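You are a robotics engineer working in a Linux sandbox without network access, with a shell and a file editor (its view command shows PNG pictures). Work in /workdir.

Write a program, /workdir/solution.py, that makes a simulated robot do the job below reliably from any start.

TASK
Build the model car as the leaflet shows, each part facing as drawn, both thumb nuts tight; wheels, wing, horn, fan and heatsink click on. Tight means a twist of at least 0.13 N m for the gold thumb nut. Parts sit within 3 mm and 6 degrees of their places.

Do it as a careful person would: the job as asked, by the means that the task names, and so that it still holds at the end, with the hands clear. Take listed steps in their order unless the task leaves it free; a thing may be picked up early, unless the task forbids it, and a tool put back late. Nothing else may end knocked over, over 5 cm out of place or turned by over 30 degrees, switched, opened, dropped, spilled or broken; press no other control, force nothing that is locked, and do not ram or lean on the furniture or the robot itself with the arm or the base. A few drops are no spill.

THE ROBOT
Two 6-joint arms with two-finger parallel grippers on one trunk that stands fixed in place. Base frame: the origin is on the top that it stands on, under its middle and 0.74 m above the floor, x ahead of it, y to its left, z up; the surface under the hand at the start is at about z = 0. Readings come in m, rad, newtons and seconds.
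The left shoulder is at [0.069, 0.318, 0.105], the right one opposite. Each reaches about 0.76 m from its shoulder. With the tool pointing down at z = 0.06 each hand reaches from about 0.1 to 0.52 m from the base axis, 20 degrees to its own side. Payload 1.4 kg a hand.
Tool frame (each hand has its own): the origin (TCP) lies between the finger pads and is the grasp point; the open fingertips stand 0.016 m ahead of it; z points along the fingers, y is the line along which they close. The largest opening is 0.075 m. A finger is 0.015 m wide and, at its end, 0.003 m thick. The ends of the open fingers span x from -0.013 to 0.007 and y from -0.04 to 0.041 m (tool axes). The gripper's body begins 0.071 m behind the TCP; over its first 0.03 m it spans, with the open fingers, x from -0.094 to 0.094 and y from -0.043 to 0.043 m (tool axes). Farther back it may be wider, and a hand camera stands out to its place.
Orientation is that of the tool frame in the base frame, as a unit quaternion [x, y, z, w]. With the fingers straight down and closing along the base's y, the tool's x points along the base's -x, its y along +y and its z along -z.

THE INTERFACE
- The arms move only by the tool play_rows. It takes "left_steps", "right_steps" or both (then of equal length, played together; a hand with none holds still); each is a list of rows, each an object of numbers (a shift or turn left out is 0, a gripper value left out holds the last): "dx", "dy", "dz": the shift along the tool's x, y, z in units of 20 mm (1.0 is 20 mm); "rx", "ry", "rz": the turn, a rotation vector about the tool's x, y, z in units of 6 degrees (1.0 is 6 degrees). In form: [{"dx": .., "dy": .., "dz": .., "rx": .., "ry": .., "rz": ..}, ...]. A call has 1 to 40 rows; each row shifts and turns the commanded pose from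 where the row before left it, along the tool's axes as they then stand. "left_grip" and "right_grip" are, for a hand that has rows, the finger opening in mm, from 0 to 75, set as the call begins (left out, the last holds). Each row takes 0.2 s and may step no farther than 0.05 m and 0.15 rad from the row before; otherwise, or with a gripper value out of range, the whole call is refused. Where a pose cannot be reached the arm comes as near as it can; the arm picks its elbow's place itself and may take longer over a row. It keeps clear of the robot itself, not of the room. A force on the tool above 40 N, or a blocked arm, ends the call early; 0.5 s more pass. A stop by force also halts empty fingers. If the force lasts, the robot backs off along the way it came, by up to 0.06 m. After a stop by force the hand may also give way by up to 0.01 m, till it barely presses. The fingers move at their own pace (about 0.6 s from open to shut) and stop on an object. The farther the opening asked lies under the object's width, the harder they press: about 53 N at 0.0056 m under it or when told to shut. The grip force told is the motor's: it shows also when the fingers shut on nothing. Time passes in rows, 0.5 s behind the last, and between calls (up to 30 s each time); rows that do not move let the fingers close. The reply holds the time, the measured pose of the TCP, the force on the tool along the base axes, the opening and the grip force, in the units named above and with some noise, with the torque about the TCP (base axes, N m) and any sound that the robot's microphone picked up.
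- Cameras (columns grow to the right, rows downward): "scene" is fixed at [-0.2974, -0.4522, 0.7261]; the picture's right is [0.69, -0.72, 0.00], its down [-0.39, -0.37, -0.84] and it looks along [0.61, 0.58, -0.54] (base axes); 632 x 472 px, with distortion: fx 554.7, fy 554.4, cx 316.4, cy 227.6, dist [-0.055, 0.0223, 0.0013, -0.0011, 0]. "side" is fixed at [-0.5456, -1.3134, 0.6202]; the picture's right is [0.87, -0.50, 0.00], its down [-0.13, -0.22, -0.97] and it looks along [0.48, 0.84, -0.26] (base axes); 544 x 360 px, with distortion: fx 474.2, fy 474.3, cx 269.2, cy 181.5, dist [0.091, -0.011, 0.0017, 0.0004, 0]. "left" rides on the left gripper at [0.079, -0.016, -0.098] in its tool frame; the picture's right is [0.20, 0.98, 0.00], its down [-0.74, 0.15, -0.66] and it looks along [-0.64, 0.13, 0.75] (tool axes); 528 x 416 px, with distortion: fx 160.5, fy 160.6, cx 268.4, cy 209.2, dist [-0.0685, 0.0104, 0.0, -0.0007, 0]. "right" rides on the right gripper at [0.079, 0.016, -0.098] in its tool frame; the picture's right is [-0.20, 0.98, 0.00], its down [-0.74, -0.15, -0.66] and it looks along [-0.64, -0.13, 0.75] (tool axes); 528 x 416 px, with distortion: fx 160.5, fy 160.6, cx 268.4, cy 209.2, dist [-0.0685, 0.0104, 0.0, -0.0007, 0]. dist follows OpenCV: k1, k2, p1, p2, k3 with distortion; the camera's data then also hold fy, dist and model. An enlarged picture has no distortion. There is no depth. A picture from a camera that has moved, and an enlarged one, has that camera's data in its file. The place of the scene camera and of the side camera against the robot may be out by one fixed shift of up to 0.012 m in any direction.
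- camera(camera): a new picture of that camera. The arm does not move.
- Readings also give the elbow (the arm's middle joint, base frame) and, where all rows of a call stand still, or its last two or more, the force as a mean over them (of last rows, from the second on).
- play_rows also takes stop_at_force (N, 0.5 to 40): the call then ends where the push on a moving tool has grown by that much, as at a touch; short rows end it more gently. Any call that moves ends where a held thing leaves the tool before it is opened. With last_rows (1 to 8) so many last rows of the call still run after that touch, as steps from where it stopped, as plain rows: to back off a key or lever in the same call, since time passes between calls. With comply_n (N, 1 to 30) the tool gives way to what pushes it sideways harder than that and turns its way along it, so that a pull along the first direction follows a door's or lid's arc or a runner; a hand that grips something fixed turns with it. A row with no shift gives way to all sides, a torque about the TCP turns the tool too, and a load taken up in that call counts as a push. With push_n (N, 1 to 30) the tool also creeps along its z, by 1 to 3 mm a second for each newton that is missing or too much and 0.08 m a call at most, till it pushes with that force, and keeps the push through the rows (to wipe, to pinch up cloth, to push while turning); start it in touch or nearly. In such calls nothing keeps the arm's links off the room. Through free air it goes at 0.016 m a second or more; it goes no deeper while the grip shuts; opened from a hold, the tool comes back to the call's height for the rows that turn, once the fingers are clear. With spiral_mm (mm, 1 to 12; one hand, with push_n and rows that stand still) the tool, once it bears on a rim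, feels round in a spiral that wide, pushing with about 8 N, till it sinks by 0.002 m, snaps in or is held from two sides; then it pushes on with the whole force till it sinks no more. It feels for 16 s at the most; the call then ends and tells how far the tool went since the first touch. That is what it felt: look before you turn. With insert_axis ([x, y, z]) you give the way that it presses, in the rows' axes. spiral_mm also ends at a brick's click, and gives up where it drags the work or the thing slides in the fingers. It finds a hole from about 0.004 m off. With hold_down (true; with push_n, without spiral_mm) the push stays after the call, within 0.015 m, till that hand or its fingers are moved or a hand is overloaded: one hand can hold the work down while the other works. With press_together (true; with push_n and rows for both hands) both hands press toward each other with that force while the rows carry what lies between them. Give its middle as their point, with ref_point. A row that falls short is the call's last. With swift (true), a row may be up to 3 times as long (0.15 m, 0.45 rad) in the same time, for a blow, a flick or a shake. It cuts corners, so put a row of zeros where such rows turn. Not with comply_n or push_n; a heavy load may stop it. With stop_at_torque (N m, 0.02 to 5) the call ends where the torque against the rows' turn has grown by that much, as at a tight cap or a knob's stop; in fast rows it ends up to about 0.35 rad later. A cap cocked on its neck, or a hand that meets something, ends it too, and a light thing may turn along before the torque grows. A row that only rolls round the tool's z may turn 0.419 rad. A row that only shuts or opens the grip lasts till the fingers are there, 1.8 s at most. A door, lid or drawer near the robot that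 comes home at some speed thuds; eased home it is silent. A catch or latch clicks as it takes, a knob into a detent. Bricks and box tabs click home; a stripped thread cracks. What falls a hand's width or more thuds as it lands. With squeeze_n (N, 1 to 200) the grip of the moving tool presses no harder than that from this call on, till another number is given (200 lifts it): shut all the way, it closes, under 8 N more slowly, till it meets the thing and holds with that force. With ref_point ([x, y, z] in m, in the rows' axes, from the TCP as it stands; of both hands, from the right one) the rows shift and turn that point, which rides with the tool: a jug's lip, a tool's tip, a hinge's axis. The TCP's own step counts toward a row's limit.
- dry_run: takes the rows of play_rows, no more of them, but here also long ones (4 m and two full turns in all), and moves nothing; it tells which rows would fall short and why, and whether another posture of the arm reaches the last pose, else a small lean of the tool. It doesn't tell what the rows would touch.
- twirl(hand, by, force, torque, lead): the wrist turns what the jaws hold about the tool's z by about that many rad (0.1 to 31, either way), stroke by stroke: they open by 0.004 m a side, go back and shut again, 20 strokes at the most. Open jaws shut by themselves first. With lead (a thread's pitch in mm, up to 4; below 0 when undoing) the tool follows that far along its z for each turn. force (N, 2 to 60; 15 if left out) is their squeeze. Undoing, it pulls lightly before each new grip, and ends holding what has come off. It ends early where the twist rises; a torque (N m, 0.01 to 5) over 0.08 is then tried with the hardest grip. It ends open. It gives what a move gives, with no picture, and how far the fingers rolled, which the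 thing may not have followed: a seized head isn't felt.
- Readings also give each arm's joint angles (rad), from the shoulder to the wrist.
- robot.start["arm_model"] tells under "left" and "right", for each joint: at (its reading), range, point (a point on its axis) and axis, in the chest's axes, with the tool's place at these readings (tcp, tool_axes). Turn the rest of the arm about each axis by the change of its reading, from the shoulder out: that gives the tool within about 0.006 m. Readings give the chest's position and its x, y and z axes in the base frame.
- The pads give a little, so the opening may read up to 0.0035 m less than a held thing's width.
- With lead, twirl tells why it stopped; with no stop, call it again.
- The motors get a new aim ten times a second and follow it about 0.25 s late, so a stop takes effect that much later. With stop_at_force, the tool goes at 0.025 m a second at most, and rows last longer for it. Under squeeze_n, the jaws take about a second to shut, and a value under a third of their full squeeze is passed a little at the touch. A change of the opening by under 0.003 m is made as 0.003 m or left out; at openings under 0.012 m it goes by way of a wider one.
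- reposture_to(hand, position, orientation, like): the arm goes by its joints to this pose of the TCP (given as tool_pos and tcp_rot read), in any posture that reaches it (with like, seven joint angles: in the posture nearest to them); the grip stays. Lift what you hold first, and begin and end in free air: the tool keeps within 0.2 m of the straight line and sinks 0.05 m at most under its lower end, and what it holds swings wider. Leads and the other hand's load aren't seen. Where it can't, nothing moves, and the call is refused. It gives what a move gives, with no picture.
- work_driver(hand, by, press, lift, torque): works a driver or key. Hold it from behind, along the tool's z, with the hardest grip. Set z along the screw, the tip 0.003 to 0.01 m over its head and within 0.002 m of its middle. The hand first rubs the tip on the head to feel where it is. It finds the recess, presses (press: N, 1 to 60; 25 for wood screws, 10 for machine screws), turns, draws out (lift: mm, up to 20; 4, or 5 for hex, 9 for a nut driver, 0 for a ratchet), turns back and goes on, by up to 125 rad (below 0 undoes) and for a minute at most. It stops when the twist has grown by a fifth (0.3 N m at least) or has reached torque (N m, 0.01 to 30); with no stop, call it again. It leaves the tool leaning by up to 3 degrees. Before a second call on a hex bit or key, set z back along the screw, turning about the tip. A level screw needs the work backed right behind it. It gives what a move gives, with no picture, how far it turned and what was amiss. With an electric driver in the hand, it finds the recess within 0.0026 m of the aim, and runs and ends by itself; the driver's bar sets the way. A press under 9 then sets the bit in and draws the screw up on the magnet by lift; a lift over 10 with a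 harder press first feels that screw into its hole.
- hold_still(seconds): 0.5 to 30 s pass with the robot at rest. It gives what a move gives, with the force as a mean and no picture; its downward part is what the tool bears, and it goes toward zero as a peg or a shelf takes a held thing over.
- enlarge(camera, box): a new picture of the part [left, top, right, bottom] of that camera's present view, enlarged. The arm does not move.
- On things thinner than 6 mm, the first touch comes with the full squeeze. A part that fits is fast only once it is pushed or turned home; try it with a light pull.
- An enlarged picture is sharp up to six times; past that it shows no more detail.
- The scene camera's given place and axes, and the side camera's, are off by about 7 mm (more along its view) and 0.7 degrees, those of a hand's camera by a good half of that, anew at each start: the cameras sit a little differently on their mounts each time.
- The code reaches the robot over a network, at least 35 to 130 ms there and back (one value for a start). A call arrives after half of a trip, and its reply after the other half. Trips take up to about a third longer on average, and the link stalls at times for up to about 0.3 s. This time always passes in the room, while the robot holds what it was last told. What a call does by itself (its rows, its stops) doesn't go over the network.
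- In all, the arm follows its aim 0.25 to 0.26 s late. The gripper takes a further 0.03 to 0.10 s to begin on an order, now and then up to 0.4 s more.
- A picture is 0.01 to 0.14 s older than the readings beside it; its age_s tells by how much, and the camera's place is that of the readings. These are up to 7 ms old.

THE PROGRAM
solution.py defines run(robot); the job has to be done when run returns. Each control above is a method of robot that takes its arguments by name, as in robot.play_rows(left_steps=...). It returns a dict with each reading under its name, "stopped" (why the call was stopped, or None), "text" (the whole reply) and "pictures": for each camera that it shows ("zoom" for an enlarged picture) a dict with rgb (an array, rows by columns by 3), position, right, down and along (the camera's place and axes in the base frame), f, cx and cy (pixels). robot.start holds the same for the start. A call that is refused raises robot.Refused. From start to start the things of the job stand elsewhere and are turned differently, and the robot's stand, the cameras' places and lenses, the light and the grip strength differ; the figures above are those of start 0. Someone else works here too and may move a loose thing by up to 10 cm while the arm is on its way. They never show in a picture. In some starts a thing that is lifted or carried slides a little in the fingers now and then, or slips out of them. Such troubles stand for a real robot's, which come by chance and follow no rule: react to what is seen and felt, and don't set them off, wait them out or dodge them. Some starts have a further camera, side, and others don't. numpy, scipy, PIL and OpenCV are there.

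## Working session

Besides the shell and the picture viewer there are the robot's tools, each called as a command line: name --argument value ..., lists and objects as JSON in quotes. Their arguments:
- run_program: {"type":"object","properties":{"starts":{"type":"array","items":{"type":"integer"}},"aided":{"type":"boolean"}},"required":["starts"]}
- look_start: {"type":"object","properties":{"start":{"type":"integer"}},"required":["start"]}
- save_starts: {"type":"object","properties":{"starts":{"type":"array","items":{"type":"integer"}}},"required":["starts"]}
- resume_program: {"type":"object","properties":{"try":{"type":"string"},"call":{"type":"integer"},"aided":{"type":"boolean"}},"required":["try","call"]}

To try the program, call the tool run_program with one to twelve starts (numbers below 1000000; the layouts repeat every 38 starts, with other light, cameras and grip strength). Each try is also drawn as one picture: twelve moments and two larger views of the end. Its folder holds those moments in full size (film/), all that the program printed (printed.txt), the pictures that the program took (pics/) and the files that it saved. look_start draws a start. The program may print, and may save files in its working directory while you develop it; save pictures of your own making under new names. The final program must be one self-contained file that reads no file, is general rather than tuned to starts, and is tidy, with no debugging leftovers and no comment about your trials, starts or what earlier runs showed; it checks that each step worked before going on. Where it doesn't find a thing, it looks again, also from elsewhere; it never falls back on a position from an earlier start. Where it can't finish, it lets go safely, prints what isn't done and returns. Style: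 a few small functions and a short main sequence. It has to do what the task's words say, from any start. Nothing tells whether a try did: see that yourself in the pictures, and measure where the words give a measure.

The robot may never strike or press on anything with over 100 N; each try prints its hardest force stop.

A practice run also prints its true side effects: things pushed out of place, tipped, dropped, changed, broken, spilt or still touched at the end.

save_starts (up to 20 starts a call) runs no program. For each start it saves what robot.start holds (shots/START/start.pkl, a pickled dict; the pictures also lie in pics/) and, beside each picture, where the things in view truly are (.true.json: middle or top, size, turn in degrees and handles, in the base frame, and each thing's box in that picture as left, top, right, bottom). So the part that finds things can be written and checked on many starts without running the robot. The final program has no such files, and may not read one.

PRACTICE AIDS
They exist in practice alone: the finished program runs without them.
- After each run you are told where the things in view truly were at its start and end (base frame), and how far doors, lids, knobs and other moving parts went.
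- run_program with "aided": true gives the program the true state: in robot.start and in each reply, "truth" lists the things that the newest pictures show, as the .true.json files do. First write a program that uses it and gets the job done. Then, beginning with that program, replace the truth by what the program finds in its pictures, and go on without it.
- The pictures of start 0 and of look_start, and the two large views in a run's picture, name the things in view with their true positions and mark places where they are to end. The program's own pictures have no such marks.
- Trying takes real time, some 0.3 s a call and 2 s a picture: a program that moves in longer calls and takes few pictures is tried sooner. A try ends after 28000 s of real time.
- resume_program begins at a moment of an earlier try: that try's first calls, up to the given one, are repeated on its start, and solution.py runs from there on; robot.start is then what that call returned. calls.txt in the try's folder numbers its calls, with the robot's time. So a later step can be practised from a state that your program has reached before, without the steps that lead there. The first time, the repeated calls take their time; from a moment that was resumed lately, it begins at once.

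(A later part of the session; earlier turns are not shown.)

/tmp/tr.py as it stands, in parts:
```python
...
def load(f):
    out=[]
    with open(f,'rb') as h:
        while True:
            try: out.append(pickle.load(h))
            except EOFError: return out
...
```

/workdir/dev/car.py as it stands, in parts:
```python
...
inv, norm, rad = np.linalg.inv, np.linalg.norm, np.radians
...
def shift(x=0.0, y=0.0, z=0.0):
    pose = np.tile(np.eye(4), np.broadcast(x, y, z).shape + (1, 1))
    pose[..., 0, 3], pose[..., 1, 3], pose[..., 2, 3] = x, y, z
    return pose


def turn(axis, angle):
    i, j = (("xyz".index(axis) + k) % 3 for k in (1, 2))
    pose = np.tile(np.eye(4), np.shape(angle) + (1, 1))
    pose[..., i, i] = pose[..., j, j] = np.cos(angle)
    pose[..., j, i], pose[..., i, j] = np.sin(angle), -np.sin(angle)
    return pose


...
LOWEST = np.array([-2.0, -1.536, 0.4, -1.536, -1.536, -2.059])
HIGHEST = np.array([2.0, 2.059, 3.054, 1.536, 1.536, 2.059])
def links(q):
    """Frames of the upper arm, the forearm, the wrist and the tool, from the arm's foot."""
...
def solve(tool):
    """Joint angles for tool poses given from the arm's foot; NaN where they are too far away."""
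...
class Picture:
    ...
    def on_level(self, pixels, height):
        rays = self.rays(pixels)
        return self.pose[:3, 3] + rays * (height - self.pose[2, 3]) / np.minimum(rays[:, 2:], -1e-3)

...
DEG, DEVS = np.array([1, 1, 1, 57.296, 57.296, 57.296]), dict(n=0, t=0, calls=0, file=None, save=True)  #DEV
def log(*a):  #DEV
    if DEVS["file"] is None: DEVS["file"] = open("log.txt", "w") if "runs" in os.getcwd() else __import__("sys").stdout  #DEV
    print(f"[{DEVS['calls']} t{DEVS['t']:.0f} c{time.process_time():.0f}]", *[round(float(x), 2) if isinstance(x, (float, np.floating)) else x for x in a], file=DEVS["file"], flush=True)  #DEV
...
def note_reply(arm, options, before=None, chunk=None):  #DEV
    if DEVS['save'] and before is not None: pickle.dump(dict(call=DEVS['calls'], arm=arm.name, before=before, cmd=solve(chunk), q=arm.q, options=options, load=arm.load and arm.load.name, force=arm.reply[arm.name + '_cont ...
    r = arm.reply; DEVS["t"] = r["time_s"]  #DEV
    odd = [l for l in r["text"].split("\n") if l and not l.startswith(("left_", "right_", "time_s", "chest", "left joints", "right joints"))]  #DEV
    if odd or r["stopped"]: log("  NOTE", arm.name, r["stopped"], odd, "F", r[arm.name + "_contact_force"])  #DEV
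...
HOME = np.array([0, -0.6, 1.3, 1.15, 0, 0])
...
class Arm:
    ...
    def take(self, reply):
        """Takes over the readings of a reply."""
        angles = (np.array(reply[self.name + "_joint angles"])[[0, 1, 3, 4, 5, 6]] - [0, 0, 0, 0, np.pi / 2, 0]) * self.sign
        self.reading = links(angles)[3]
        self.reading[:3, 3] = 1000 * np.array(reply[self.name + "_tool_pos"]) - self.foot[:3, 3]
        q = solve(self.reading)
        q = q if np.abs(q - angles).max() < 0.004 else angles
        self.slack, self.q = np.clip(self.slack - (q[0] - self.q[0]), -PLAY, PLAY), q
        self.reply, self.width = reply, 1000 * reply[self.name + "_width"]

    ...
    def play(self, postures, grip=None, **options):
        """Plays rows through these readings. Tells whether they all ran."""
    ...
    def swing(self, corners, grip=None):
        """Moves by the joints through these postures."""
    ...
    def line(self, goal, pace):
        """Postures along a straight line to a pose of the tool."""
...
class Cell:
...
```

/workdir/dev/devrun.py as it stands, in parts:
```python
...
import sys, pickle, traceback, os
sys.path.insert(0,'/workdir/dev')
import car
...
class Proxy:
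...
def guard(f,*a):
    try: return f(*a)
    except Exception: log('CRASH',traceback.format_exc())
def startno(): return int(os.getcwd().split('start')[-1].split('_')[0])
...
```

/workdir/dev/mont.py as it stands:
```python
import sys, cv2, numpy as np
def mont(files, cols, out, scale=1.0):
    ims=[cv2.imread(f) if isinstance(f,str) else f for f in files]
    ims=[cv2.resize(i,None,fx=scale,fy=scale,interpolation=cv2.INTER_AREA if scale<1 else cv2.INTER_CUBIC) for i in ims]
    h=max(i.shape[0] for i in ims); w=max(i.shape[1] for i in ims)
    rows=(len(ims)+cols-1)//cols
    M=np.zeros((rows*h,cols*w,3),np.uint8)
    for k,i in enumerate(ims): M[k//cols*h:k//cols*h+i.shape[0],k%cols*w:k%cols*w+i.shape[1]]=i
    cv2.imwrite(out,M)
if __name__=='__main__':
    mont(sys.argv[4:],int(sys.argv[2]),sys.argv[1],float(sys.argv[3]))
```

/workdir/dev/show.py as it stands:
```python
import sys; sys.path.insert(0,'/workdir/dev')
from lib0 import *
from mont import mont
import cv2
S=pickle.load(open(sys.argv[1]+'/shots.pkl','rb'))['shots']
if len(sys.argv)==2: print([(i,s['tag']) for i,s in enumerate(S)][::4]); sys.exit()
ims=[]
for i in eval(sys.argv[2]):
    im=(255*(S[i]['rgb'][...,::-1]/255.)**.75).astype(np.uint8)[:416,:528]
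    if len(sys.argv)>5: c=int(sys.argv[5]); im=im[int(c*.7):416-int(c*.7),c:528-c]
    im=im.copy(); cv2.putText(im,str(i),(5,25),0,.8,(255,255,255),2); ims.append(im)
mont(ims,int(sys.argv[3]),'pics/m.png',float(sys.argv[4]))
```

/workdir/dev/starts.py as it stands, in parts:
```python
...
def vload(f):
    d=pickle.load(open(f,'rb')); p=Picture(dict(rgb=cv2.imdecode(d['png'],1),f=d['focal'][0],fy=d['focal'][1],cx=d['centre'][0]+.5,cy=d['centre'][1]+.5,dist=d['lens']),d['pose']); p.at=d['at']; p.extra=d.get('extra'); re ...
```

```bash
cd /workdir && cat > solution.py <<'E'
import sys; sys.path.insert(0,'/workdir/dev')
from devrun import *
def go(robot):
    DEVS['save']=False
    cell=Cell(Proxy(robot)); rng=np.random.default_rng(startno()); out=[]
    for arm in cell.arms: arm.swing([arm.q + rad([0, -12, -2, 0, 0, 0]), np.r_[arm.q[0], HOME[1:]], HOME], 75)
    for arm in cell.arms:
        for k,(r,z,pitch,yaw,roll) in enumerate([(250,90,180,10,0),(370,60,168,-10,50),(480,70,140,0,-30)]):
            T=turn('z',rad(yaw))@shift(r,0,z)@turn('y',rad(pitch))@turn('z',rad(roll)); q=solve(T); assert (q>LOWEST).all() and (q<HIGHEST).all(),q
            arm.swing([q]); W=arm.foot@T
            arm.take(robot.reposture_to(hand=arm.name,position=list(W[:3,3]/1000),orientation=list(Rotation.from_matrix(W[:3,:3]).as_quat()),like=list(arm.reply[arm.name+'_joint angles']))); arm.command=T
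            out.append((arm.name,k,0,q.copy(),arm.q.copy(),arm.reply[arm.name+'_contact_force'],arm.reply[arm.name+'_ft_torque']))
            c=q.copy(); s=rng.choice([-1,1],6)
            for i in range(36):
                s=np.where(rng.random(6)<.2,-s,s); s=np.where(np.abs(c-q)>rad(2.5),-np.sign(c-q),s)
                c=c+s*rad(rng.choice([.1,.2,.3,.5,1.],6,p=[.2,.25,.25,.2,.1])); ok=arm.play([c])
                out.append((arm.name,k,i+1,c.copy(),arm.q.copy(),arm.reply[arm.name+'_contact_force'],arm.reply[arm.name+'_ft_torque']))
                if not ok: log('not ok',k,i); break
        arm.swing([HOME])
    pickle.dump(out,open('fric.pkl','wb'))
def run(robot): guard(go,robot)
E
```

```text
(no output)
```

run_program --starts '[0,4,11]'

```text
start 0: the program ran to its end; ended at 10 s after 2 calls; force stops 0; side effects: none; picture: runs/017_start0/film.png
truly, at the start (base frame, m): car motor middle [0.17, 0.039, 0.022], turned -103.0 degrees; steering servo middle [0.493, 0.254, 0.017], turned -130.0 degrees; yellow receiver middle [0.176, 0.287, 0.009], turned 139.0 degrees; green speed controller middle [0.3, 0.454, 0.012], turned -92.0 degrees; hardcase battery middle [0.259, 0.048, 0.012], turned -89.0 degrees; battery strap middle [0.245, 0.23, 0.012], turned -90.0 degrees; front bumper middle [0.075, 0.486, 0.008], turned 56.0 degrees; body post middle [0.475, 0.59, 0.04], turned -90.0 degrees; body post middle [0.475, 0.54, 0.04], turned -90.0 degrees; aerial tube middle [0.474, 0.487, 0.061], turned -90.0 degrees; motor heatsink middle [0.477, -0.203, 0.009], turned -142.0 degrees; steering horn middle [0.474, 0.4, 0.006], turned 89.0 degrees; cooling fan middle [0.543, 0.563, 0.006], turned 17.0 degrees; gold thumb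 nut middle [0.123, 0.357, 0.007], turned -25.0 degrees; gold thumb nut middle [0.409, 0.444, 0.007], turned -63.0 degrees; rear wing middle [0.339, -0.066, 0.011], turned 3.0 degrees
truly, at the end (base frame, m): car motor middle [0.17, 0.039, 0.022], turned -103.0 degrees; steering servo middle [0.493, 0.254, 0.017], turned -130.0 degrees; yellow receiver middle [0.176, 0.287, 0.009], turned 139.0 degrees; green speed controller middle [0.3, 0.454, 0.012], turned -92.0 degrees; hardcase battery middle [0.259, 0.048, 0.012], turned -89.0 degrees; battery strap middle [0.245, 0.23, 0.012], turned -90.0 degrees; front bumper middle [0.075, 0.486, 0.008], turned 56.0 degrees; body post middle [0.475, 0.59, 0.04], turned -90.0 degrees; body post middle [0.475, 0.54, 0.04], turned -90.0 degrees; aerial tube middle [0.474, 0.487, 0.061], turned -90.0 degrees; motor heatsink middle [0.477, -0.203, 0.009], turned -142.0 degrees; steering horn middle [0.474, 0.4, 0.006], turned 89.0 degrees; cooling fan middle [0.543, 0.563, 0.006], turned 17.0 degrees; gold thumb nut middle [0.123, 0.357, 0.007], turned -25.0 degrees; gold thumb nut middle [0.409, 0.444, 0.007], turned -63.0 degrees; rear wing middle [0.339, -0.066, 0.011], turned 3.0 degrees

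start 4: the program ran to its end; ended at 10 s after 2 calls; force stops 0; side effects: none; picture: runs/017_start4/film.png
truly, at the start (base frame, m): car motor middle [0.117, -0.075, 0.022], turned 170.0 degrees; steering servo middle [0.383, 0.616, 0.017], turned -28.0 degrees; green speed controller middle [0.637, 0.48, 0.012], turned 90.0 degrees; hardcase battery middle [0.103, 0.076, 0.012], turned -163.0 degrees; battery strap middle [0.245, 0.23, 0.012], turned -90.0 degrees; front bumper middle [0.191, 0.655, 0.008], turned -138.0 degrees; body post middle [0.475, 0.59, 0.04], turned -90.0 degrees; body post middle [0.475, 0.54, 0.04], turned -90.0 degrees; aerial tube middle [0.474, 0.487, 0.061], turned -90.0 degrees; motor heatsink middle [0.345, 0.11, 0.009], turned -72.0 degrees; steering horn middle [0.34, 0.548, 0.006], turned -39.0 degrees; cooling fan middle [0.426, 0.7, 0.006], turned 119.0 degrees; gold thumb nut middle [0.498, 0.432, 0.007], turned 159.0 degrees; rear wing middle [0.321, -0.192, 0.011], turned -117.0 degrees; car wheel middle [0.44, -0.061, 0.034], turned -90.0 degrees; car wheel middle [0.52, -0.061, 0.034], turned -90.0 degrees
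truly, at the end (base frame, m): car motor middle [0.117, -0.075, 0.022], turned 170.0 degrees; steering servo middle [0.383, 0.616, 0.017], turned -28.0 degrees; green speed controller middle [0.637, 0.48, 0.012], turned 90.0 degrees; hardcase battery middle [0.103, 0.076, 0.012], turned -163.0 degrees; battery strap middle [0.245, 0.23, 0.012], turned -90.0 degrees; front bumper middle [0.191, 0.655, 0.008], turned -138.0 degrees; body post middle [0.475, 0.59, 0.04], turned -90.0 degrees; body post middle [0.475, 0.54, 0.04], turned -90.0 degrees; aerial tube middle [0.474, 0.487, 0.061], turned -90.0 degrees; motor heatsink middle [0.345, 0.11, 0.009], turned -72.0 degrees; steering horn middle [0.34, 0.548, 0.006], turned -39.0 degrees; cooling fan middle [0.426, 0.7, 0.006], turned 119.0 degrees; gold thumb nut middle [0.498, 0.432, 0.007], turned 159.0 degrees; rear wing middle [0.321, -0.192, 0.011], turned -117.0 degrees; car wheel middle [0.44, -0.061, 0.034], turned -90.0 degrees; car wheel middle [0.52, -0.061, 0.034], turned -90.0 degrees

start 11: the program ran to its end; ended at 10 s after 2 calls; force stops 0; side effects: none; picture: runs/017_start11/film.png
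truly, at the start (base frame, m): car motor middle [0.308, -0.015, 0.022], turned -70.0 degrees; steering servo middle [0.181, 0.365, 0.017], turned 88.0 degrees; yellow receiver middle [0.105, 0.472, 0.009], turned 164.0 degrees; green speed controller middle [0.328, 0.5, 0.012], turned 98.0 degrees; hardcase battery middle [0.142, 0.13, 0.012], turned 77.0 degrees; battery strap middle [0.245, 0.23, 0.012], turned -90.0 degrees; front bumper middle [0.398, 0.483, 0.008], turned 10.0 degrees; body post middle [0.475, 0.59, 0.04], turned -90.0 degrees; body post middle [0.475, 0.54, 0.04], turned -90.0 degrees; aerial tube middle [0.474, 0.487, 0.061], turned -90.0 degrees; motor heatsink middle [0.153, -0.036, 0.009], turned 82.0 degrees; steering horn middle [0.204, 0.599, 0.006], turned -154.0 degrees; cooling fan middle [0.557, 0.568, 0.006], turned -76.0 degrees; gold thumb nut middle [0.281, 0.564, 0.007], turned -101.0 degrees; gold thumb nut middle [0.306, 0.291, 0.007], turned -117.0 degrees; rear wing middle [0.204, -0.168, 0.011], turned 138.0 degrees
truly, at the end (base frame, m): car motor middle [0.308, -0.015, 0.022], turned -70.0 degrees; steering servo middle [0.181, 0.365, 0.017], turned 88.0 degrees; yellow receiver middle [0.105, 0.472, 0.009], turned 164.0 degrees; green speed controller middle [0.328, 0.5, 0.012], turned 98.0 degrees; hardcase battery middle [0.142, 0.13, 0.012], turned 77.0 degrees; battery strap middle [0.245, 0.23, 0.012], turned -90.0 degrees; front bumper middle [0.398, 0.483, 0.008], turned 10.0 degrees; body post middle [0.475, 0.59, 0.04], turned -90.0 degrees; body post middle [0.475, 0.54, 0.04], turned -90.0 degrees; aerial tube middle [0.474, 0.487, 0.061], turned -90.0 degrees; motor heatsink middle [0.153, -0.036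, 0.009], turned 82.0 degrees; steering horn middle [0.204, 0.599, 0.006], turned -154.0 degrees; cooling fan middle [0.557, 0.568, 0.006], turned -76.0 degrees; gold thumb nut middle [0.281, 0.564, 0.007], turned -101.0 degrees; gold thumb nut middle [0.306, 0.291, 0.007], turned -117.0 degrees; rear wing middle [0.204, -0.168, 0.011], turned 138.0 degrees
```

```bash
cd /workdir && tail -2 runs/017_start0/log.txt; cd dev && python3 -c "
from car import *
for r,z,pitch,yaw,roll in [(250,50,180,10,0),(250,20,180,10,0),(250,60,168,10,0),(370,60,168,-10,50),(480,70,140,0,-30),(330,20,180,0,0)]:
    T=turn('z',rad(yaw))@shift(r,0,z)@turn('y',rad(pitch))@turn('z',rad(roll)); q=solve(T); print(q,(q>LOWEST).all() and (q<HIGHEST).all())
"
```

```text
AssertionError: [ 0.17  0.12  1.42  1.6  -0.   -0.  ]

[ 0.17  0.09  1.61  1.44 -0.   -0.  ] True
[ 0.17  0.08  1.74  1.32 -0.   -0.  ] True
[ 0.17 -0.1   1.74  1.29  0.    0.  ] True
[-0.27  0.32  1.3   1.32 -0.02  0.78] True
[ 0.05  0.33  1.37  0.75  0.04 -0.48] True
[ 0.    0.4   1.35  1.4  -0.    0.  ] True
```

```bash
cd /workdir && sed -i 's/(250,90,180,10,0),(370,60,168,-10,50),(480,70,140,0,-30)/(250,20,180,10,0),(370,30,168,-10,50),(470,50,140,0,-30)/' solution.py && cd dev && python3 -c "
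from car import *
for r,z,pitch,yaw,roll in [(250,20,180,10,0),(370,30,168,-10,50),(470,50,140,0,-30)]:
    T=turn('z',rad(yaw))@shift(r,0,z)@turn('y',rad(pitch))@turn('z',rad(roll)); q=solve(T); print(q,(q>LOWEST).all() and (q<HIGHEST).all())
"
```

```text
[ 0.17  0.08  1.74  1.32 -0.   -0.  ] True
[-0.27  0.3   1.44  1.2  -0.02  0.78] True
[ 0.06  0.28  1.51  0.65  0.04 -0.48] True
```

run_program --starts '[0,4]'

```text
start 0: the program ran to its end; ended at 207 s after 232 calls; force stops 0; side effects: none; picture: runs/018_start0/film.png
truly, at the start (base frame, m): car motor middle [0.17, 0.039, 0.022], turned -103.0 degrees; steering servo middle [0.493, 0.254, 0.017], turned -130.0 degrees; yellow receiver middle [0.176, 0.287, 0.009], turned 139.0 degrees; green speed controller middle [0.3, 0.454, 0.012], turned -92.0 degrees; hardcase battery middle [0.259, 0.048, 0.012], turned -89.0 degrees; battery strap middle [0.245, 0.23, 0.012], turned -90.0 degrees; front bumper middle [0.075, 0.486, 0.008], turned 56.0 degrees; body post middle [0.475, 0.59, 0.04], turned -90.0 degrees; body post middle [0.475, 0.54, 0.04], turned -90.0 degrees; aerial tube middle [0.474, 0.487, 0.061], turned -90.0 degrees; motor heatsink middle [0.477, -0.203, 0.009], turned -142.0 degrees; steering horn middle [0.474, 0.4, 0.006], turned 89.0 degrees; cooling fan middle [0.543, 0.563, 0.006], turned 17.0 degrees; gold thumb nut middle [0.123, 0.357, 0.007], turned -25.0 degrees; gold thumb nut middle [0.409, 0.444, 0.007], turned -63.0 degrees; rear wing middle [0.339, -0.066, 0.011], turned 3.0 degrees
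truly, at the end (base frame, m): car motor middle [0.17, 0.039, 0.022], turned -103.0 degrees; steering servo middle [0.493, 0.254, 0.017], turned -130.0 degrees; yellow receiver middle [0.176, 0.287, 0.009], turned 139.0 degrees; green speed controller middle [0.3, 0.454, 0.012], turned -92.0 degrees; hardcase battery middle [0.259, 0.048, 0.012], turned -89.0 degrees; battery strap middle [0.245, 0.23, 0.012], turned -90.0 degrees; front bumper middle [0.075, 0.486, 0.008], turned 56.0 degrees; body post middle [0.475, 0.59, 0.04], turned -90.0 degrees; body post middle [0.475, 0.54, 0.04], turned -90.0 degrees; aerial tube middle [0.474, 0.487, 0.061], turned -90.0 degrees; motor heatsink middle [0.477, -0.203, 0.009], turned -142.0 degrees; steering horn middle [0.474, 0.4, 0.006], turned 89.0 degrees; cooling fan middle [0.543, 0.563, 0.006], turned 17.0 degrees; gold thumb nut middle [0.123, 0.357, 0.007], turned -25.0 degrees; gold thumb nut middle [0.409, 0.444, 0.007], turned -63.0 degrees; rear wing middle [0.339, -0.066, 0.011], turned 3.0 degrees

start 4: the program ran to its end; ended at 208 s after 232 calls; force stops 0; side effects: none; picture: runs/018_start4/film.png
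truly, at the start (base frame, m): car motor middle [0.117, -0.075, 0.022], turned 170.0 degrees; steering servo middle [0.383, 0.616, 0.017], turned -28.0 degrees; green speed controller middle [0.637, 0.48, 0.012], turned 90.0 degrees; hardcase battery middle [0.103, 0.076, 0.012], turned -163.0 degrees; battery strap middle [0.245, 0.23, 0.012], turned -90.0 degrees; front bumper middle [0.191, 0.655, 0.008], turned -138.0 degrees; body post middle [0.475, 0.59, 0.04], turned -90.0 degrees; body post middle [0.475, 0.54, 0.04], turned -90.0 degrees; aerial tube middle [0.474, 0.487, 0.061], turned -90.0 degrees; motor heatsink middle [0.345, 0.11, 0.009], turned -72.0 degrees; steering horn middle [0.34, 0.548, 0.006], turned -39.0 degrees; cooling fan middle [0.426, 0.7, 0.006], turned 119.0 degrees; gold thumb nut middle [0.498, 0.432, 0.007], turned 159.0 degrees; rear wing middle [0.321, -0.192, 0.011], turned -117.0 degrees; car wheel middle [0.44, -0.061, 0.034], turned -90.0 degrees; car wheel middle [0.52, -0.061, 0.034], turned -90.0 degrees
truly, at the end (base frame, m): car motor middle [0.117, -0.075, 0.022], turned 170.0 degrees; steering servo middle [0.383, 0.616, 0.017], turned -28.0 degrees; green speed controller middle [0.637, 0.48, 0.012], turned 90.0 degrees; hardcase battery middle [0.103, 0.076, 0.012], turned -163.0 degrees; battery strap middle [0.245, 0.23, 0.012], turned -90.0 degrees; front bumper middle [0.191, 0.655, 0.008], turned -138.0 degrees; body post middle [0.475, 0.59, 0.04], turned -90.0 degrees; body post middle [0.475, 0.54, 0.04], turned -90.0 degrees; aerial tube middle [0.474, 0.487, 0.061], turned -90.0 degrees; motor heatsink middle [0.345, 0.11, 0.009], turned -72.0 degrees; steering horn middle [0.34, 0.548, 0.006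], turned -39.0 degrees; cooling fan middle [0.426, 0.7, 0.006], turned 119.0 degrees; gold thumb nut middle [0.498, 0.432, 0.007], turned 159.0 degrees; rear wing middle [0.321, -0.192, 0.011], turned -117.0 degrees; car wheel middle [0.44, -0.061, 0.034], turned -90.0 degrees; car wheel middle [0.52, -0.061, 0.034], turned -90.0 degrees
```

```bash
cd /workdir && cat > /tmp/f.py <<'E'
import pickle,numpy as np,cv2
im=np.full((6*170,4*450,3),255,np.uint8)
for col,(s,a) in enumerate([(0,'left'),(0,'right'),(4,'left'),(4,'right')]):
    D=[r for r in pickle.load(open(f'/workdir/runs/018_start{s}/fric.pkl','rb')) if r[0]==a]
    c=np.degrees([r[3] for r in D]); q=np.degrees([r[4] for r in D]); i=np.array([r[2] for r in D])
    for j in range(6):
        x0,y0=col*450,j*170+85
        cv2.line(im,(x0,y0),(x0+444,y0),(200,200,200))
        for v in (-.5,.5): cv2.line(im,(x0,int(y0-v*70)),(x0+444,int(y0-v*70)),(235,235,235))
        for n in range(len(D)):
            dq=q[n,j]-q[n-1,j] if i[n] else 0
            colr=(0,0,0) if i[n]==0 else (0,0,255) if dq>.06 else (255,0,0) if dq<-.06 else (0,170,0)
            cv2.circle(im,(x0+4*n,int(y0-70*(c[n,j]-q[n,j]))),2+(i[n]==0)*2,colr,-1)
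        cv2.putText(im,f'{s}{a} J{j+1}',(x0,y0-70),0,.4,(0,0,0))
cv2.imwrite('/tmp/a.png',im)
E
python3 /tmp/f.py
```

```text
(no output)
```

View /tmp/a.png

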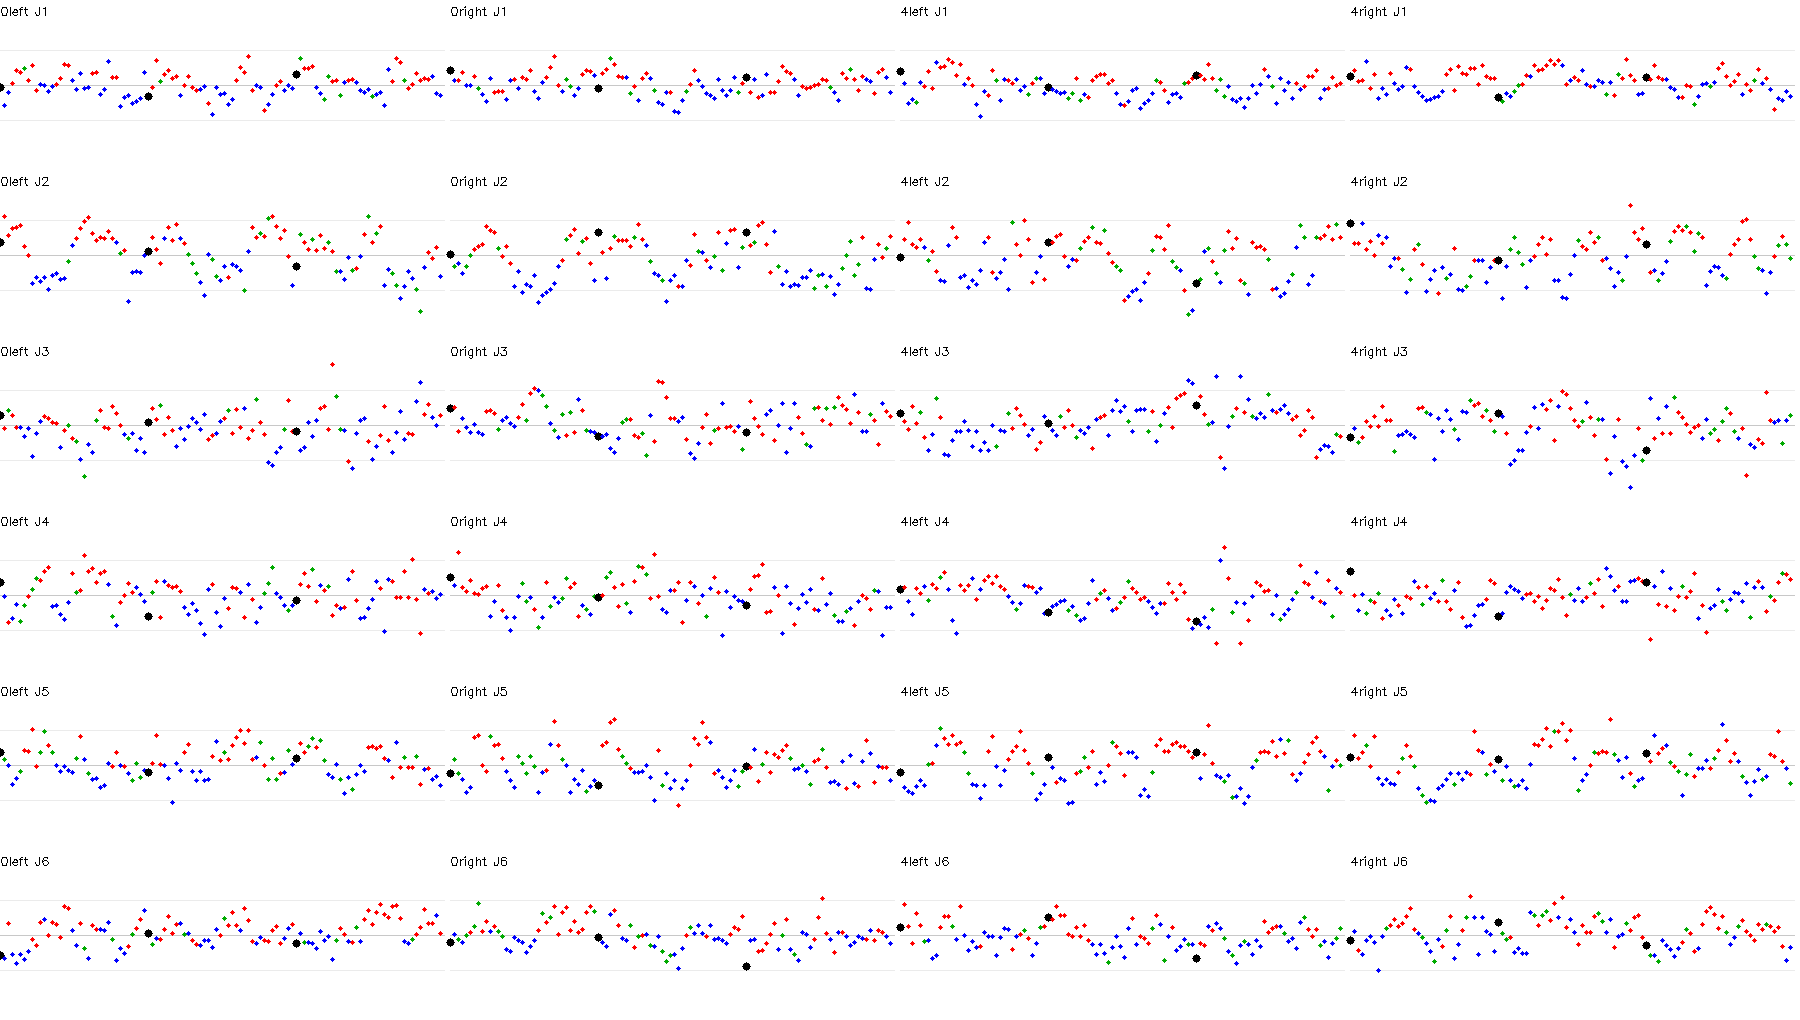

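```bash
cd /workdir && cat > /tmp/f.py <<'E'
import sys; sys.path.insert(0,'/workdir/dev')
from car import *
X=[];Y=[];XC=[];YC=[]
for s in (0,4):
    D=pickle.load(open(f'/workdir/runs/018_start{s}/fric.pkl','rb'))
    c=np.array([r[3] for r in D]); q=np.array([r[4] for r in D]); i=np.array([r[2] for r in D])
    C=links(c)[3]; Q=links(q)[3]
    def d(A,B): return np.r_[(A-B)[:3,3],np.degrees(Rotation.from_matrix(A[:3,:3]@B[:3,:3].T).as_rotvec())]
    for n in np.flatnonzero(i>1):
        X.append(np.degrees([c[n]-c[n-1],c[n-1]-q[n-1],c[n-1]-c[n-2]])); Y.append(np.degrees(c[n]-q[n]))
        XC.append([d(C[n],C[n-1]),d(C[n-1],Q[n-1]),d(C[n-1],C[n-2])]); YC.append(d(C[n],Q[n]))
for X,Y in (X,Y),(XC,YC):
    X=np.array(X);Y=np.array(Y); print('std step',X[:,0].std(0),'lead',Y.std(0),'mean',Y.mean(0))
    for j in range(6):
        A=np.c_[X[:,:,j],np.sign(X[:,0,j]),np.ones(len(X))]; w=np.linalg.lstsq(A,Y[:,j],rcond=None)[0]; r=Y[:,j]-A@w
        A2=np.c_[X.reshape(len(X),-1),np.sign(X[:,0]),np.ones(len(X))]; w2=np.linalg.lstsq(A2,Y[:,j],rcond=None)[0]
        sz=norm(np.array(XC)[:,0,:3],axis=1); 
        print(j,w,r.std().round(2),(Y[:,j]-A2@w2).std().round(2),'by size',np.array([r[(sz>a)&(sz<=b)].std() for a,b in ((0,2.5),(2.5,4),(4,7),(7,30))]),w2[:12])
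E
python3 /tmp/f.py
```

```text
std step [0.46 0.42 0.44 0.42 0.44 0.43] lead [0.16 0.31 0.26 0.23 0.26 0.2 ] mean [ 0.01 -0.05 -0.01 -0.03  0.    0.01]
0 [0.09 0.34 0.02 0.06 0.  ] 0.11 0.1 by size [0.11 0.1  0.11 0.12] [ 0.08 -0.05 -0.02 -0.01  0.02  0.05  0.31 -0.05 -0.    0.04 -0.04  0.06]
1 [ 0.29  0.47 -0.02  0.08 -0.03] 0.14 0.13 by size [0.15 0.14 0.14 0.15] [-0.04  0.3  -0.01  0.01  0.05 -0.06 -0.12  0.42 -0.16 -0.12  0.03  0.01]
2 [ 0.18  0.43 -0.05  0.03 -0.  ] 0.2 0.19 by size [0.17 0.19 0.2  0.26] [-0.03 -0.03  0.18 -0.07 -0.08 -0.01  0.12 -0.05  0.47  0.16 -0.02 -0.06]
3 [ 0.26  0.27 -0.01  0.03 -0.02] 0.17 0.16 by size [0.14 0.17 0.16 0.19] [ 0.01  0.04 -0.01  0.26  0.06 -0.01 -0.11 -0.06 -0.06  0.23  0.03  0.08]
4 [0.2  0.35 0.06 0.07 0.  ] 0.14 0.14 by size [0.15 0.13 0.13 0.16] [ 0.   -0.04 -0.06 -0.05  0.2   0.01 -0.07 -0.06 -0.01  0.01  0.36  0.01]
5 [ 0.19  0.41 -0.    0.03  0.  ] 0.13 0.13 by size [0.14 0.13 0.12 0.14] [-0.06  0.01 -0.02 -0.    0.03  0.2   0.03 -0.02  0.03  0.02 -0.03  0.41]
std step [2.36 3.15 3.49 0.44 0.74 0.63] lead [1.   1.03 1.89 0.24 0.36 0.22] mean [ 0.07  0.03  0.37  0.   -0.09 -0.01]
0 [ 0.25  0.56 -0.08  0.04  0.03] 0.58 0.56 by size [0.51 0.59 0.6  0.6 ] [ 0.25  0.02 -0.01 -0.03 -0.02 -0.09  0.57 -0.02  0.02  0.02  0.57  0.08]
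1 [0.15 0.42 0.02 0.13 0.02] 0.62 0.6 by size [0.54 0.58 0.66 0.68] [-0.    0.15  0.01  0.03 -0.01 -0.17 -0.02  0.4   0.06  0.28  0.31  0.03]
2 [ 0.31  0.45 -0.01  0.17  0.18] 0.96 0.88 by size [0.84 0.8  0.95 1.3 ] [-0.14  0.11  0.25 -0.24 -0.53 -0.3  -0.13  0.1   0.36  0.08 -0.44 -0.12]
3 [0.24 0.41 0.05 0.04 0.  ] 0.13 0.13 by size [0.13 0.13 0.12 0.15] [-0.   -0.01 -0.    0.26  0.02  0.01  0.01  0.   -0.01  0.41 -0.03  0.02]
4 [ 0.3   0.38 -0.02  0.03 -0.05] 0.19 0.17 by size [0.17 0.18 0.2  0.19] [ 0.03 -0.02  0.01 -0.    0.4   0.05  0.01 -0.02 -0.01  0.01  0.3  -0.02]
5 [0.16 0.36 0.02 0.04 0.  ] 0.13 0.13 by size [0.13 0.13 0.13 0.15] [ 0.01 -0.01  0.    0.03  0.01  0.18  0.01 -0.    0.01  0.03  0.09  0.38]
```

```bash
cd /workdir && cat dev/starts.py dev/shapefit.py dev/fit3.py | cut -c1-260; ls dev; ls runs | tr '\n' ' '
```

```text
from cal import *
import json
L=json.load(open('/workdir/dev/layouts.json'))
def chassis_at(k):
    c=[t for t in L[str(k%38)] if 'aerial' in t['name']][0]['centre']; return np.round((np.array(c[:2])*1000-[84,257])/10)*10
def startpic(k,cam):
    s=pickle.load(open(f'/workdir/shots/{k}/start.pkl','rb'))['pictures'].get(cam)
    if s is None: return None
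    T=np.eye(4); T[:3]=np.c_[s['right'],s['down'],s['along'],np.array(s['position'])*1000]
    return Picture(s,shift(*-chassis_at(k),0)@T)
def vload(f):
    d=pickle.load(open(f,'rb')); p=Picture(dict(rgb=cv2.imdecode(d['png'],1),f=d['focal'][0],fy=d['focal'][1],cx=d['centre'][0]+.5,cy=d['centre'][1]+.5,dist=d['lens']),d['pose']); p.at=d['at']; p.extra=d.get('extra'); return p
"""joint fit of shape parameters and camera poses"""
import sys; sys.path.insert(0,'/workdir/dev')
from car import *
import car, pickle
from mont import mont
B=lambda s:s if isinstance(s,Body) else Body(s)
TAB=(TABLE,np.eye(4))
def draw(pic,solids,pose,others=(),scale=1,gam=.7,crop=None):
    im=cv2.resize((255*(pic.rgb[...,::-1]/255.)**gam).astype(np.uint8),None,fx=scale,fy=scale,interpolation=cv2.INTER_CUBIC)
    o=Outline(pic,B(solids),pose,others,4/scale)
    for p,c in zip((o.pixels+.5)*scale-.5,o.change):
        cv2.circle(im,tuple(np.round(p).astype(int)),0,(0,255,0) if c.any() else (255,0,255),-1)
    if crop:
        c=((o.pixels.min(0)+o.pixels.max(0))/2*scale).astype(int); im=cv2.getRectSubPix(im,crop,(float(c[0]),float(c[1])))
    return im
def locate(solids,local):
    E=np.concatenate([s.ends for s in solids]); d=E[:,1]-E[:,0]
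    k=np.zeros(len(local),int); f=np.zeros(len(local))
    for a in range(0,len(local),300):
        v=local[a:a+300,None]-E[:,0]; t=np.clip((v*d).sum(-1)/((d*d).sum(-1)+1e-12),0,1); e=norm(v-t[...,None]*d,axis=-1)
        k[a:a+300]=e.argmin(1); f[a:a+300]=t[np.arange(len(v)),e.argmin(1)]
    return k,f
def shapefit(build,P,pics,poses,fixed=(),sig=1.,camsig=(1,.2),others=lambda i:[TAB],pitches=(2,1,1),share_pose=None):
    """poses[i]: thing's pose in picture i's world. Per-picture freedom camsig (mm,deg about the camera); share_pose[i]: group with common free x,y,yaw(,z)"""
    P=dict(P); keys=[k for k in P if k not in fixed]; n=len(keys); P0=dict(P); poses=[p.copy() for p in poses]; m=len(pics)
    ng=0 if share_pose is None else max(share_pose)+1; N=n+6*m+6*ng; acc=np.zeros(N)
    prior=np.r_[np.full(n,sig),np.tile([camsig[0]]*3+[rad(camsig[1])]*3,m),np.tile([10,10,3,.005,.005,.1],ng)]
    for pitch in pitches:
        S=build(**P); E=np.concatenate([s.ends for s in S]); dE=[]
        for k in keys: dE.append((np.concatenate([s.ends for s in build(**{**P,k:P[k]+1e-3})])-E)/1e-3)
        dE=np.array(dE).reshape(n,-1,2,3); data=[]
        for i,(pic,T) in enumerate(zip(pics,poses)):
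            o=Outline(pic,B(S),T,others(i),3)
            if len(o.local)<10: continue
            pl,w=peaks(*o.evidence(pitch,9)); k,f=locate(S,o.local)
            G=np.stack([o.offsets(T@shift(*e))*100 for e in np.eye(3)*.01],1)
            J=np.einsum('pnc,nc->np',dE[:,k,0]*(1-f[:,None])+dE[:,k,1]*f[:,None],G)
            pr=np.diag([.1]*3+[.001]*3); C=pic.pose
            J=np.c_[J,(o.offsets(C@motion(pr)@inv(C)@T)/pr.diagonal()[:,None]).T]; idx=np.r_[:n,n+6*i:n+6*i+6]
            if ng: J=np.c_[J,(o.offsets(T@motion(pr))/pr.diagonal()[:,None]).T]; g=n+6*m+6*share_pose[i]; idx=np.r_[idx,g:g+6]
            data.append((J,idx,pl,w))
        x=np.zeros(N)
        for width in pitch*np.array([4,3,3,2,2,1.5,1.5,1,1,.8,.8]):
            H=np.diag(prior**-2.); g=-(acc+x)*prior**-2.; sh=[]
            for J,idx,pl,w in data:
                ms=pl-(J@x[idx])[:,None]; v=w*np.exp(-.5*(ms/width)**2); v/=v.sum(1,keepdims=True)+.15
                H[np.ix_(idx,idx)]+=J.T@(J*v.sum(1,keepdims=True))/(4*pitch**2); g[idx]+=J.T@(v*ms).sum(1)/(4*pitch**2); sh.append((w*(np.abs(ms)<1.2)).max(1).mean())
            x+=np.linalg.solve(H,g)
        acc+=x
        for k,d in zip(keys,x): P[k]+=d
        for i,pic in enumerate(pics):
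            poses[i]=pic.pose@motion(x[n+6*i:n+6*i+6])@inv(pic.pose)@poses[i]
            if ng: g=n+6*m+6*share_pose[i]; poses[i]=poses[i]@motion(x[g:g+6])
    sd=np.sqrt(np.diag(inv(H)))
    print(' '.join(f'{k}={P[k]:.2f}'+(f'~{s:.1f}' if s>.15 else '') for k,s in zip(keys,sd)),'| share',np.round(np.mean(sh),2))
    return {k:round(float(v),2) for k,v in P.items()},poses
from starts import *
import glob
def build(tilt,tiltx,D,hw,ew,ew2,yf,yr,sf,sr,th,h1,wall,rb,re,rr,rs,rm,bx,by,bw,bl,ex,ey,ew3,el,rx,ry,rw,rl,sx,sy,sw,sl,mx,my,mw,ml,tx,ty1,ty2,tr,tz,tr2,tz2,ax,ay,kr,kz,kh,px,py,pr,pz,ph,wx,wy,wr,wz,nr,nz,fy,by2,fz,ux,uw,ul,uz,hr,hx,cr,cx,xr,xe,gr,g0,g1,Sx,Sy,
          a1,a2,a3,a4,a5,b1,b2,b3,b4,b5,c1,c2,c3,c4,c5):
    half=[(ew2,yr),(hw,sr),(hw,sf),(ew,yf)]
    s=prism(np.r_[half,np.array(half[::-1])*(-1,1)],D-th,D,'deck')
    for b,rh in (((bx,by,bw,bl),rb),((ex,ey,ew3,el),re),((rx,ry,rw,rl),rr),((sx,sy,sw,sl),rs),((mx,my,mw,ml),rm)): s+=rim(*b,[(0,D),(0,D+rh-h1),(wall,D+rh),(wall,D)],'rim')
    for y in (ty1,ty2): s+=rod(tx,y,tr,D,D+tz,'blue')+rod(tx,y,tr2,D+tz,D+tz2,'steel')
    s+=rod(ax,ay,kr,D,D+kz,'black')+hole(ax,ay,kh,D+kz)+mirrored(rod(px,py,pr,D,D+pz,'black')+hole(px,py,ph,D+pz))
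    s+=mirrored(rod(wx,wy,wr,D,D+wz,'black')+rod(wx,wy,nr,D+wz,D+nz,'black'))
    for y in (fy,by2): s+=mirrored(box(ux,y,uw,ul,D,D+uz,'blue')+across(y,D+fz,rod(0,0,hr,ux+uw/2,hx,'blue')+rod(0,0,cr,hx,cx,'steel')+rod(0,0,xr,cx,xe,'steel')))
    s+=across(by2,D+fz,rod(0,0,gr,g0,g1,'white')+rod(0,0,3.4,-47,47,'steel'))+box(0,fy,94,11.5,D+10,D+13.4,'black')
    s=moved(shift(z=D)@turn('y',rad(tilt))@turn('x',rad(tiltx))@shift(z=-D),s)
    s+=box(0,S0,Sx,Sy,0,Sz,'wood')+mirrored(box(62,70,8,30,Sz,D+3,'skip')+box(62,-70,8,30,Sz,D+3,'skip'))
    return s+box(a1,a2,a3,a4,0,a5,'wood')+box(b1,b2,b3,b4,0,b5,'wood')+box(c1,c2,c3,c4,0,c5,'wood')+[x for y in (260,310,360) for x in rod(85,y,8,4,20.5,'skip')]
P=dict(tilt=0,tiltx=0,D=33,hw=57.5,ew=42,ew2=40,yf=182,yr=-198,sf=91.5,sr=-92,th=2.5,h1=2.7,wall=3.1,rb=7,re=7,rr=7,rs=7,rm=7,bx=-28,by=-7,bw=47,bl=95,ex=31,ey=-42,ew3=35,el=41,rx=31,ry=14,rw=27,rl=37,sx=31,sy=68,sw=21,sl=41,mx=2,my=-126,mw=41,ml=31,
 tx=-28,ty1=52,ty2=-66,tr=4.8,tz=23.8,tr2=2.5,tz2=38.6,ax=46,ay=-82,kr=5.7,kz=16.1,kh=2.75,px=30,py=160,pr=6.9,pz=14,ph=3.75,wx=25,wy=-188,wr=5.3,wz=62.6,nr=2.9,nz=70.7,fy=112,by2=-155,fz=21,ux=50,uw=6,ul=15,uz=28,hr=5.85,hx=64,cr=7.25,cx=69.7,xr=3,xe=85,gr=21
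 a1=85,a2=310,a3=60,a4=150,a5=4,b1=90,b2=-326,b3=150,b4=135,b5=4,c1=-145,c2=0,c3=28,c4=120,c5=2)
if __name__=='__main__':
    pics=[vload(f) for f in sorted(glob.glob('runs/014_*/v*sight.pkl')+glob.glob('runs/013_start0/v*sight.pkl'))]
    print(len(pics)); held=[(p.body,p.slot) for p in kit() if p.slot is not None]
    P,poses=shapefit(build,P,pics,[p.at for p in pics],fixed=('ty1','ty2','tx'),sig=1,camsig=(3,1),others=lambda i:[TAB]+[(b,pics[i].at@q) for b,q in held],pitches=(2,1,1))
    print('pose change',np.median([step_of(inv(p.at)@T)*DEG for p,T in zip(pics,poses)],0))
    pickle.dump(P,open('dev/chassis3.pkl','wb'))
__pycache__
bench.pkl
build.py
cal.py
cal_005_start0.pkl
cal_005_start11.pkl
cal_005_start25.pkl
cal_005_start4.pkl
cal_009_start0.pkl
calib.pkl
calib_data.py
calib_test.py
car.py
chassis.pkl
chassis2.pkl
chassis3.pkl
devrun.py
fit2.py
fit3.py
fit4.py
fit_bench.py
fit_chassis.py
fit_finger.py
fit_parts.py
layouts.json
lib0.py
metric.py
mock.py
mont.py
ortho.py
plot.py
sag.py
sfm.py
shapefit.py
show.py
src
starts.py
t1.py
t2.py
t3.py
t4.py
t5.py
t6.py
t7.py
t8.py
trc.py
003_start0 004_start0 005_start0 005_start11 005_start25 005_start4 006_start0 006_start25 007_start0 008_start0 009_start0 009_start11 009_start4 010_start1 010_start30 010_start6 011_start1 011_start9 012_start0 012_start10 012_start26 012_start3 013_start0 013_start10 013_start3 014_start0 014_start1 014_start25 014_start30 015_start0 016_start0 017_start0 017_start11 017_start4 018_start0 018_start4 
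```

```bash
cd /workdir && cat > /tmp/f.py <<'E'
import sys; sys.path.insert(0,'/workdir/dev')
from starts import *
p=vload('/workdir/runs/015_start0/v064_hand_servo.pkl')
for z in 40,45,50,55,60: print(z,p.on_level(np.array([(452,36),(372,171),(350,213),(327,281)]),z)[:,:2].ravel())
print(pickle.load(open('/workdir/dev/chassis3.pkl','rb')))
E
python3 /tmp/f.py; grep -n "def \|shots" dev/show.py dev/ortho.py | head
```

```text
40 [-46.64 102.18  -6.99  98.55  10.76  97.95  47.99 102.16]
45 [-47.5  100.06  -9.53  96.58   7.47  96.    43.12 100.04]
50 [-48.37  97.93 -12.07  94.6    4.18  94.05  38.25  97.91]
55 [-49.23  95.81 -14.61  92.63   0.88  92.11  33.38  95.79]
60 [-50.09  93.68 -17.15  90.66  -2.41  90.16  28.51  93.66]
{'tilt': 0.3, 'tiltx': -0.15, 'D': 31.94, 'hw': 57.21, 'ew': 42.14, 'ew2': 39.93, 'yf': 181.74, 'yr': -196.54, 'sf': 91.37, 'sr': -92.91, 'th': 2.18, 'h1': 2.35, 'wall': 2.25, 'rb': 8.0, 're': 8.09, 'rr': 8.0, 'rs': 7.94, 'rm': 7.4, 'bx': -28.1, 'by': -7.14, 'bw': 48.49, 'bl': 96.42, 'ex': 31.32, 'ey': -42.04, 'ew3': 36.28, 'el': 42.07, 'rx': 31.41, 'ry': 14.1, 'rw': 27.96, 'rl': 38.54, 'sx': 31.42, 'sy': 68.18, 'sw': 22.11, 'sl': 42.56, 'mx': 2.51, 'my': -126.31, 'mw': 42.19, 'ml': 32.52, 'tx': -28.0, 'ty1': 52.0, 'ty2': -66.0, 'tr': 4.52, 'tz': 22.69, 'tr2': 0.84, 'tz2': 40.17, 'ax': 46.15, 'ay': -81.92, 'kr': 5.48, 'kz': 15.77, 'kh': 2.64, 'px': 29.97, 'py': 160.31, 'pr': 6.73, 'pz': 13.84, 'ph': 3.65, 'wx': 24.96, 'wy': -188.02, 'wr': 5.27, 'wz': 61.92, 'nr': 2.82, 'nz': 70.19, 'fy': 112.33, 'by2': -154.98, 'fz': 20.66, 'ux': 49.87, 'uw': 6.13, 'ul': 14.64, 'uz': 27.42, 'hr': 5.77, 'hx': 64.07, 'cr': 7.22, 'cx': 69.64, 'xr': 2.74, 'xe': 83.72, 'gr': 21.48, 'g0': -38.94, 'g1': -32.83, 'Sx': 131.25, 'Sy': 174.59, 'Sz': 27.62, 'S0': 0.01, 'a1': 85.69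, 'a2': 310.91, 'a3': 60.62, 'a4': 151.25, 'a5': -0.09, 'b1': 90.79, 'b2': -327.24, 'b3': 150.14, 'b4': 133.88, 'b5': 0.34, 'c1': -145.21, 'c2': 0.28, 'c3': 27.83, 'c4': 120.06, 'c5': 0.4}
dev/show.py:5:S=pickle.load(open(sys.argv[1]+'/shots.pkl','rb'))['shots']
dev/ortho.py:3:def level(r):
dev/ortho.py:14:def ortho(A,T,P,mode='med'):
dev/ortho.py:23:def grid(im,u0,v0,s,step=10):
```

```bash
cd /workdir && cat > /tmp/f.py <<'E'
import sys; sys.path.insert(0,'/workdir/dev')
from car import *
def jac(q):
    T=links(q)[3]; return np.stack([np.r_[(links(q+1e-6*e)[3]-T)[:3,3]/1e-3,Rotation.from_matrix(links(q+1e-6*e)[3][:3,:3]@T[:3,:3].T).as_rotvec()/1e-6] for e in np.eye(6)],1)
for s in (0,4):
  for a in 'left','right':
    D=[r for r in pickle.load(open(f'/workdir/runs/018_start{s}/fric.pkl','rb')) if r[0]==a]
    L=np.array([r[3]-r[4] for r in D]); tau=np.array([jac(r[4]).T@np.r_[r[5],r[6]] for r in D]); dq=np.diff([r[4] for r in D],axis=0,prepend=0)
    print(s,a,'K',np.array([np.polyfit(L[:,j],tau[:,j],1)[0] for j in range(6)]),'corr',np.array([np.corrcoef(L[:,j],tau[:,j])[0,1] for j in range(6)]),'tau sd',tau.std(0))
print(np.c_[np.degrees(L[40:64,1:3]),np.degrees(dq[40:64,1:3]),tau[40:64,1:3]])
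E
python3 /tmp/f.py
```

```text
0 left K [-37.91 -11.1  -58.82   7.29  -5.32   1.53] corr [-0.43 -0.12 -0.21  0.04 -0.14  0.04] tau sd [0.27 0.53 1.25 0.86 0.14 0.12]
0 right K [-23.08  -7.8  -75.07 -16.44   0.26  -7.32] corr [-0.21 -0.09 -0.29 -0.1   0.01 -0.29] tau sd [0.29 0.45 1.03 0.67 0.12 0.08]
4 left K [-26.03  -4.86 -71.77 -27.98  -1.47  -3.88] corr [-0.29 -0.05 -0.25 -0.13 -0.07 -0.11] tau sd [0.25 0.55 1.3  0.9  0.1  0.11]
4 right K [-14.49 -19.07 -75.51 -22.03  -4.95   1.09] corr [-0.15 -0.19 -0.3  -0.09 -0.2   0.04] tau sd [0.27 0.51 1.18 0.79 0.12 0.09]
[[ 0.09 -0.57  0.05 -0.55  0.13  0.85]
 [ 0.25 -0.5   0.04 -0.26  0.16  0.5 ]
 [ 0.03 -0.36  0.01 -0.34  0.11  0.4 ]
 [-0.14 -0.36 -0.03 -0.5   1.24  2.18]
 [-0.46 -0.11 -0.17 -0.55  0.64  1.03]
 [-0.08 -0.02 -0.08  0.11  0.16  0.56]
 [-0.02  0.25  0.44 -0.36 -0.75 -2.02]
 [ 0.15 -0.06  0.13 -0.7   0.48  1.08]
 [ 0.25  0.29  0.41 -0.15 -0.53 -0.84]
 [ 0.    0.22  0.54  0.57  0.92  2.25]
 [ 0.23  0.35  0.28  0.37 -0.78 -1.92]
 [-0.36 -0.23 -0.42  0.08  0.42  0.26]
 [-0.37  0.26 -0.49 -0.19 -0.5  -1.12]
 [-0.61  0.48 -0.26  0.08 -0.2  -1.04]
 [-0.62  0.43 -0.98  0.24 -0.32 -1.77]
 [-0.27  0.23 -0.25  0.31 -0.23 -0.44]
 [-0.01  0.06 -0.06  0.27  0.08  0.18]
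 [ 0.2  -0.03 -0.01  1.09 -0.62 -1.  ]
 [ 0.12  0.05  0.38  0.03 -0.92 -1.95]
 [ 0.08  0.32  0.34 -0.08 -0.79 -1.49]
 [ 0.32  0.11  0.26  0.71 -0.6  -1.75]
 [ 0.17 -0.15  0.45  0.36  0.03  0.57]
 [ 0.24  0.08  0.03 -0.03 -0.55 -1.1 ]
 [-0.08  0.08  0.43 -0.5  -0.1   0.21]]
```

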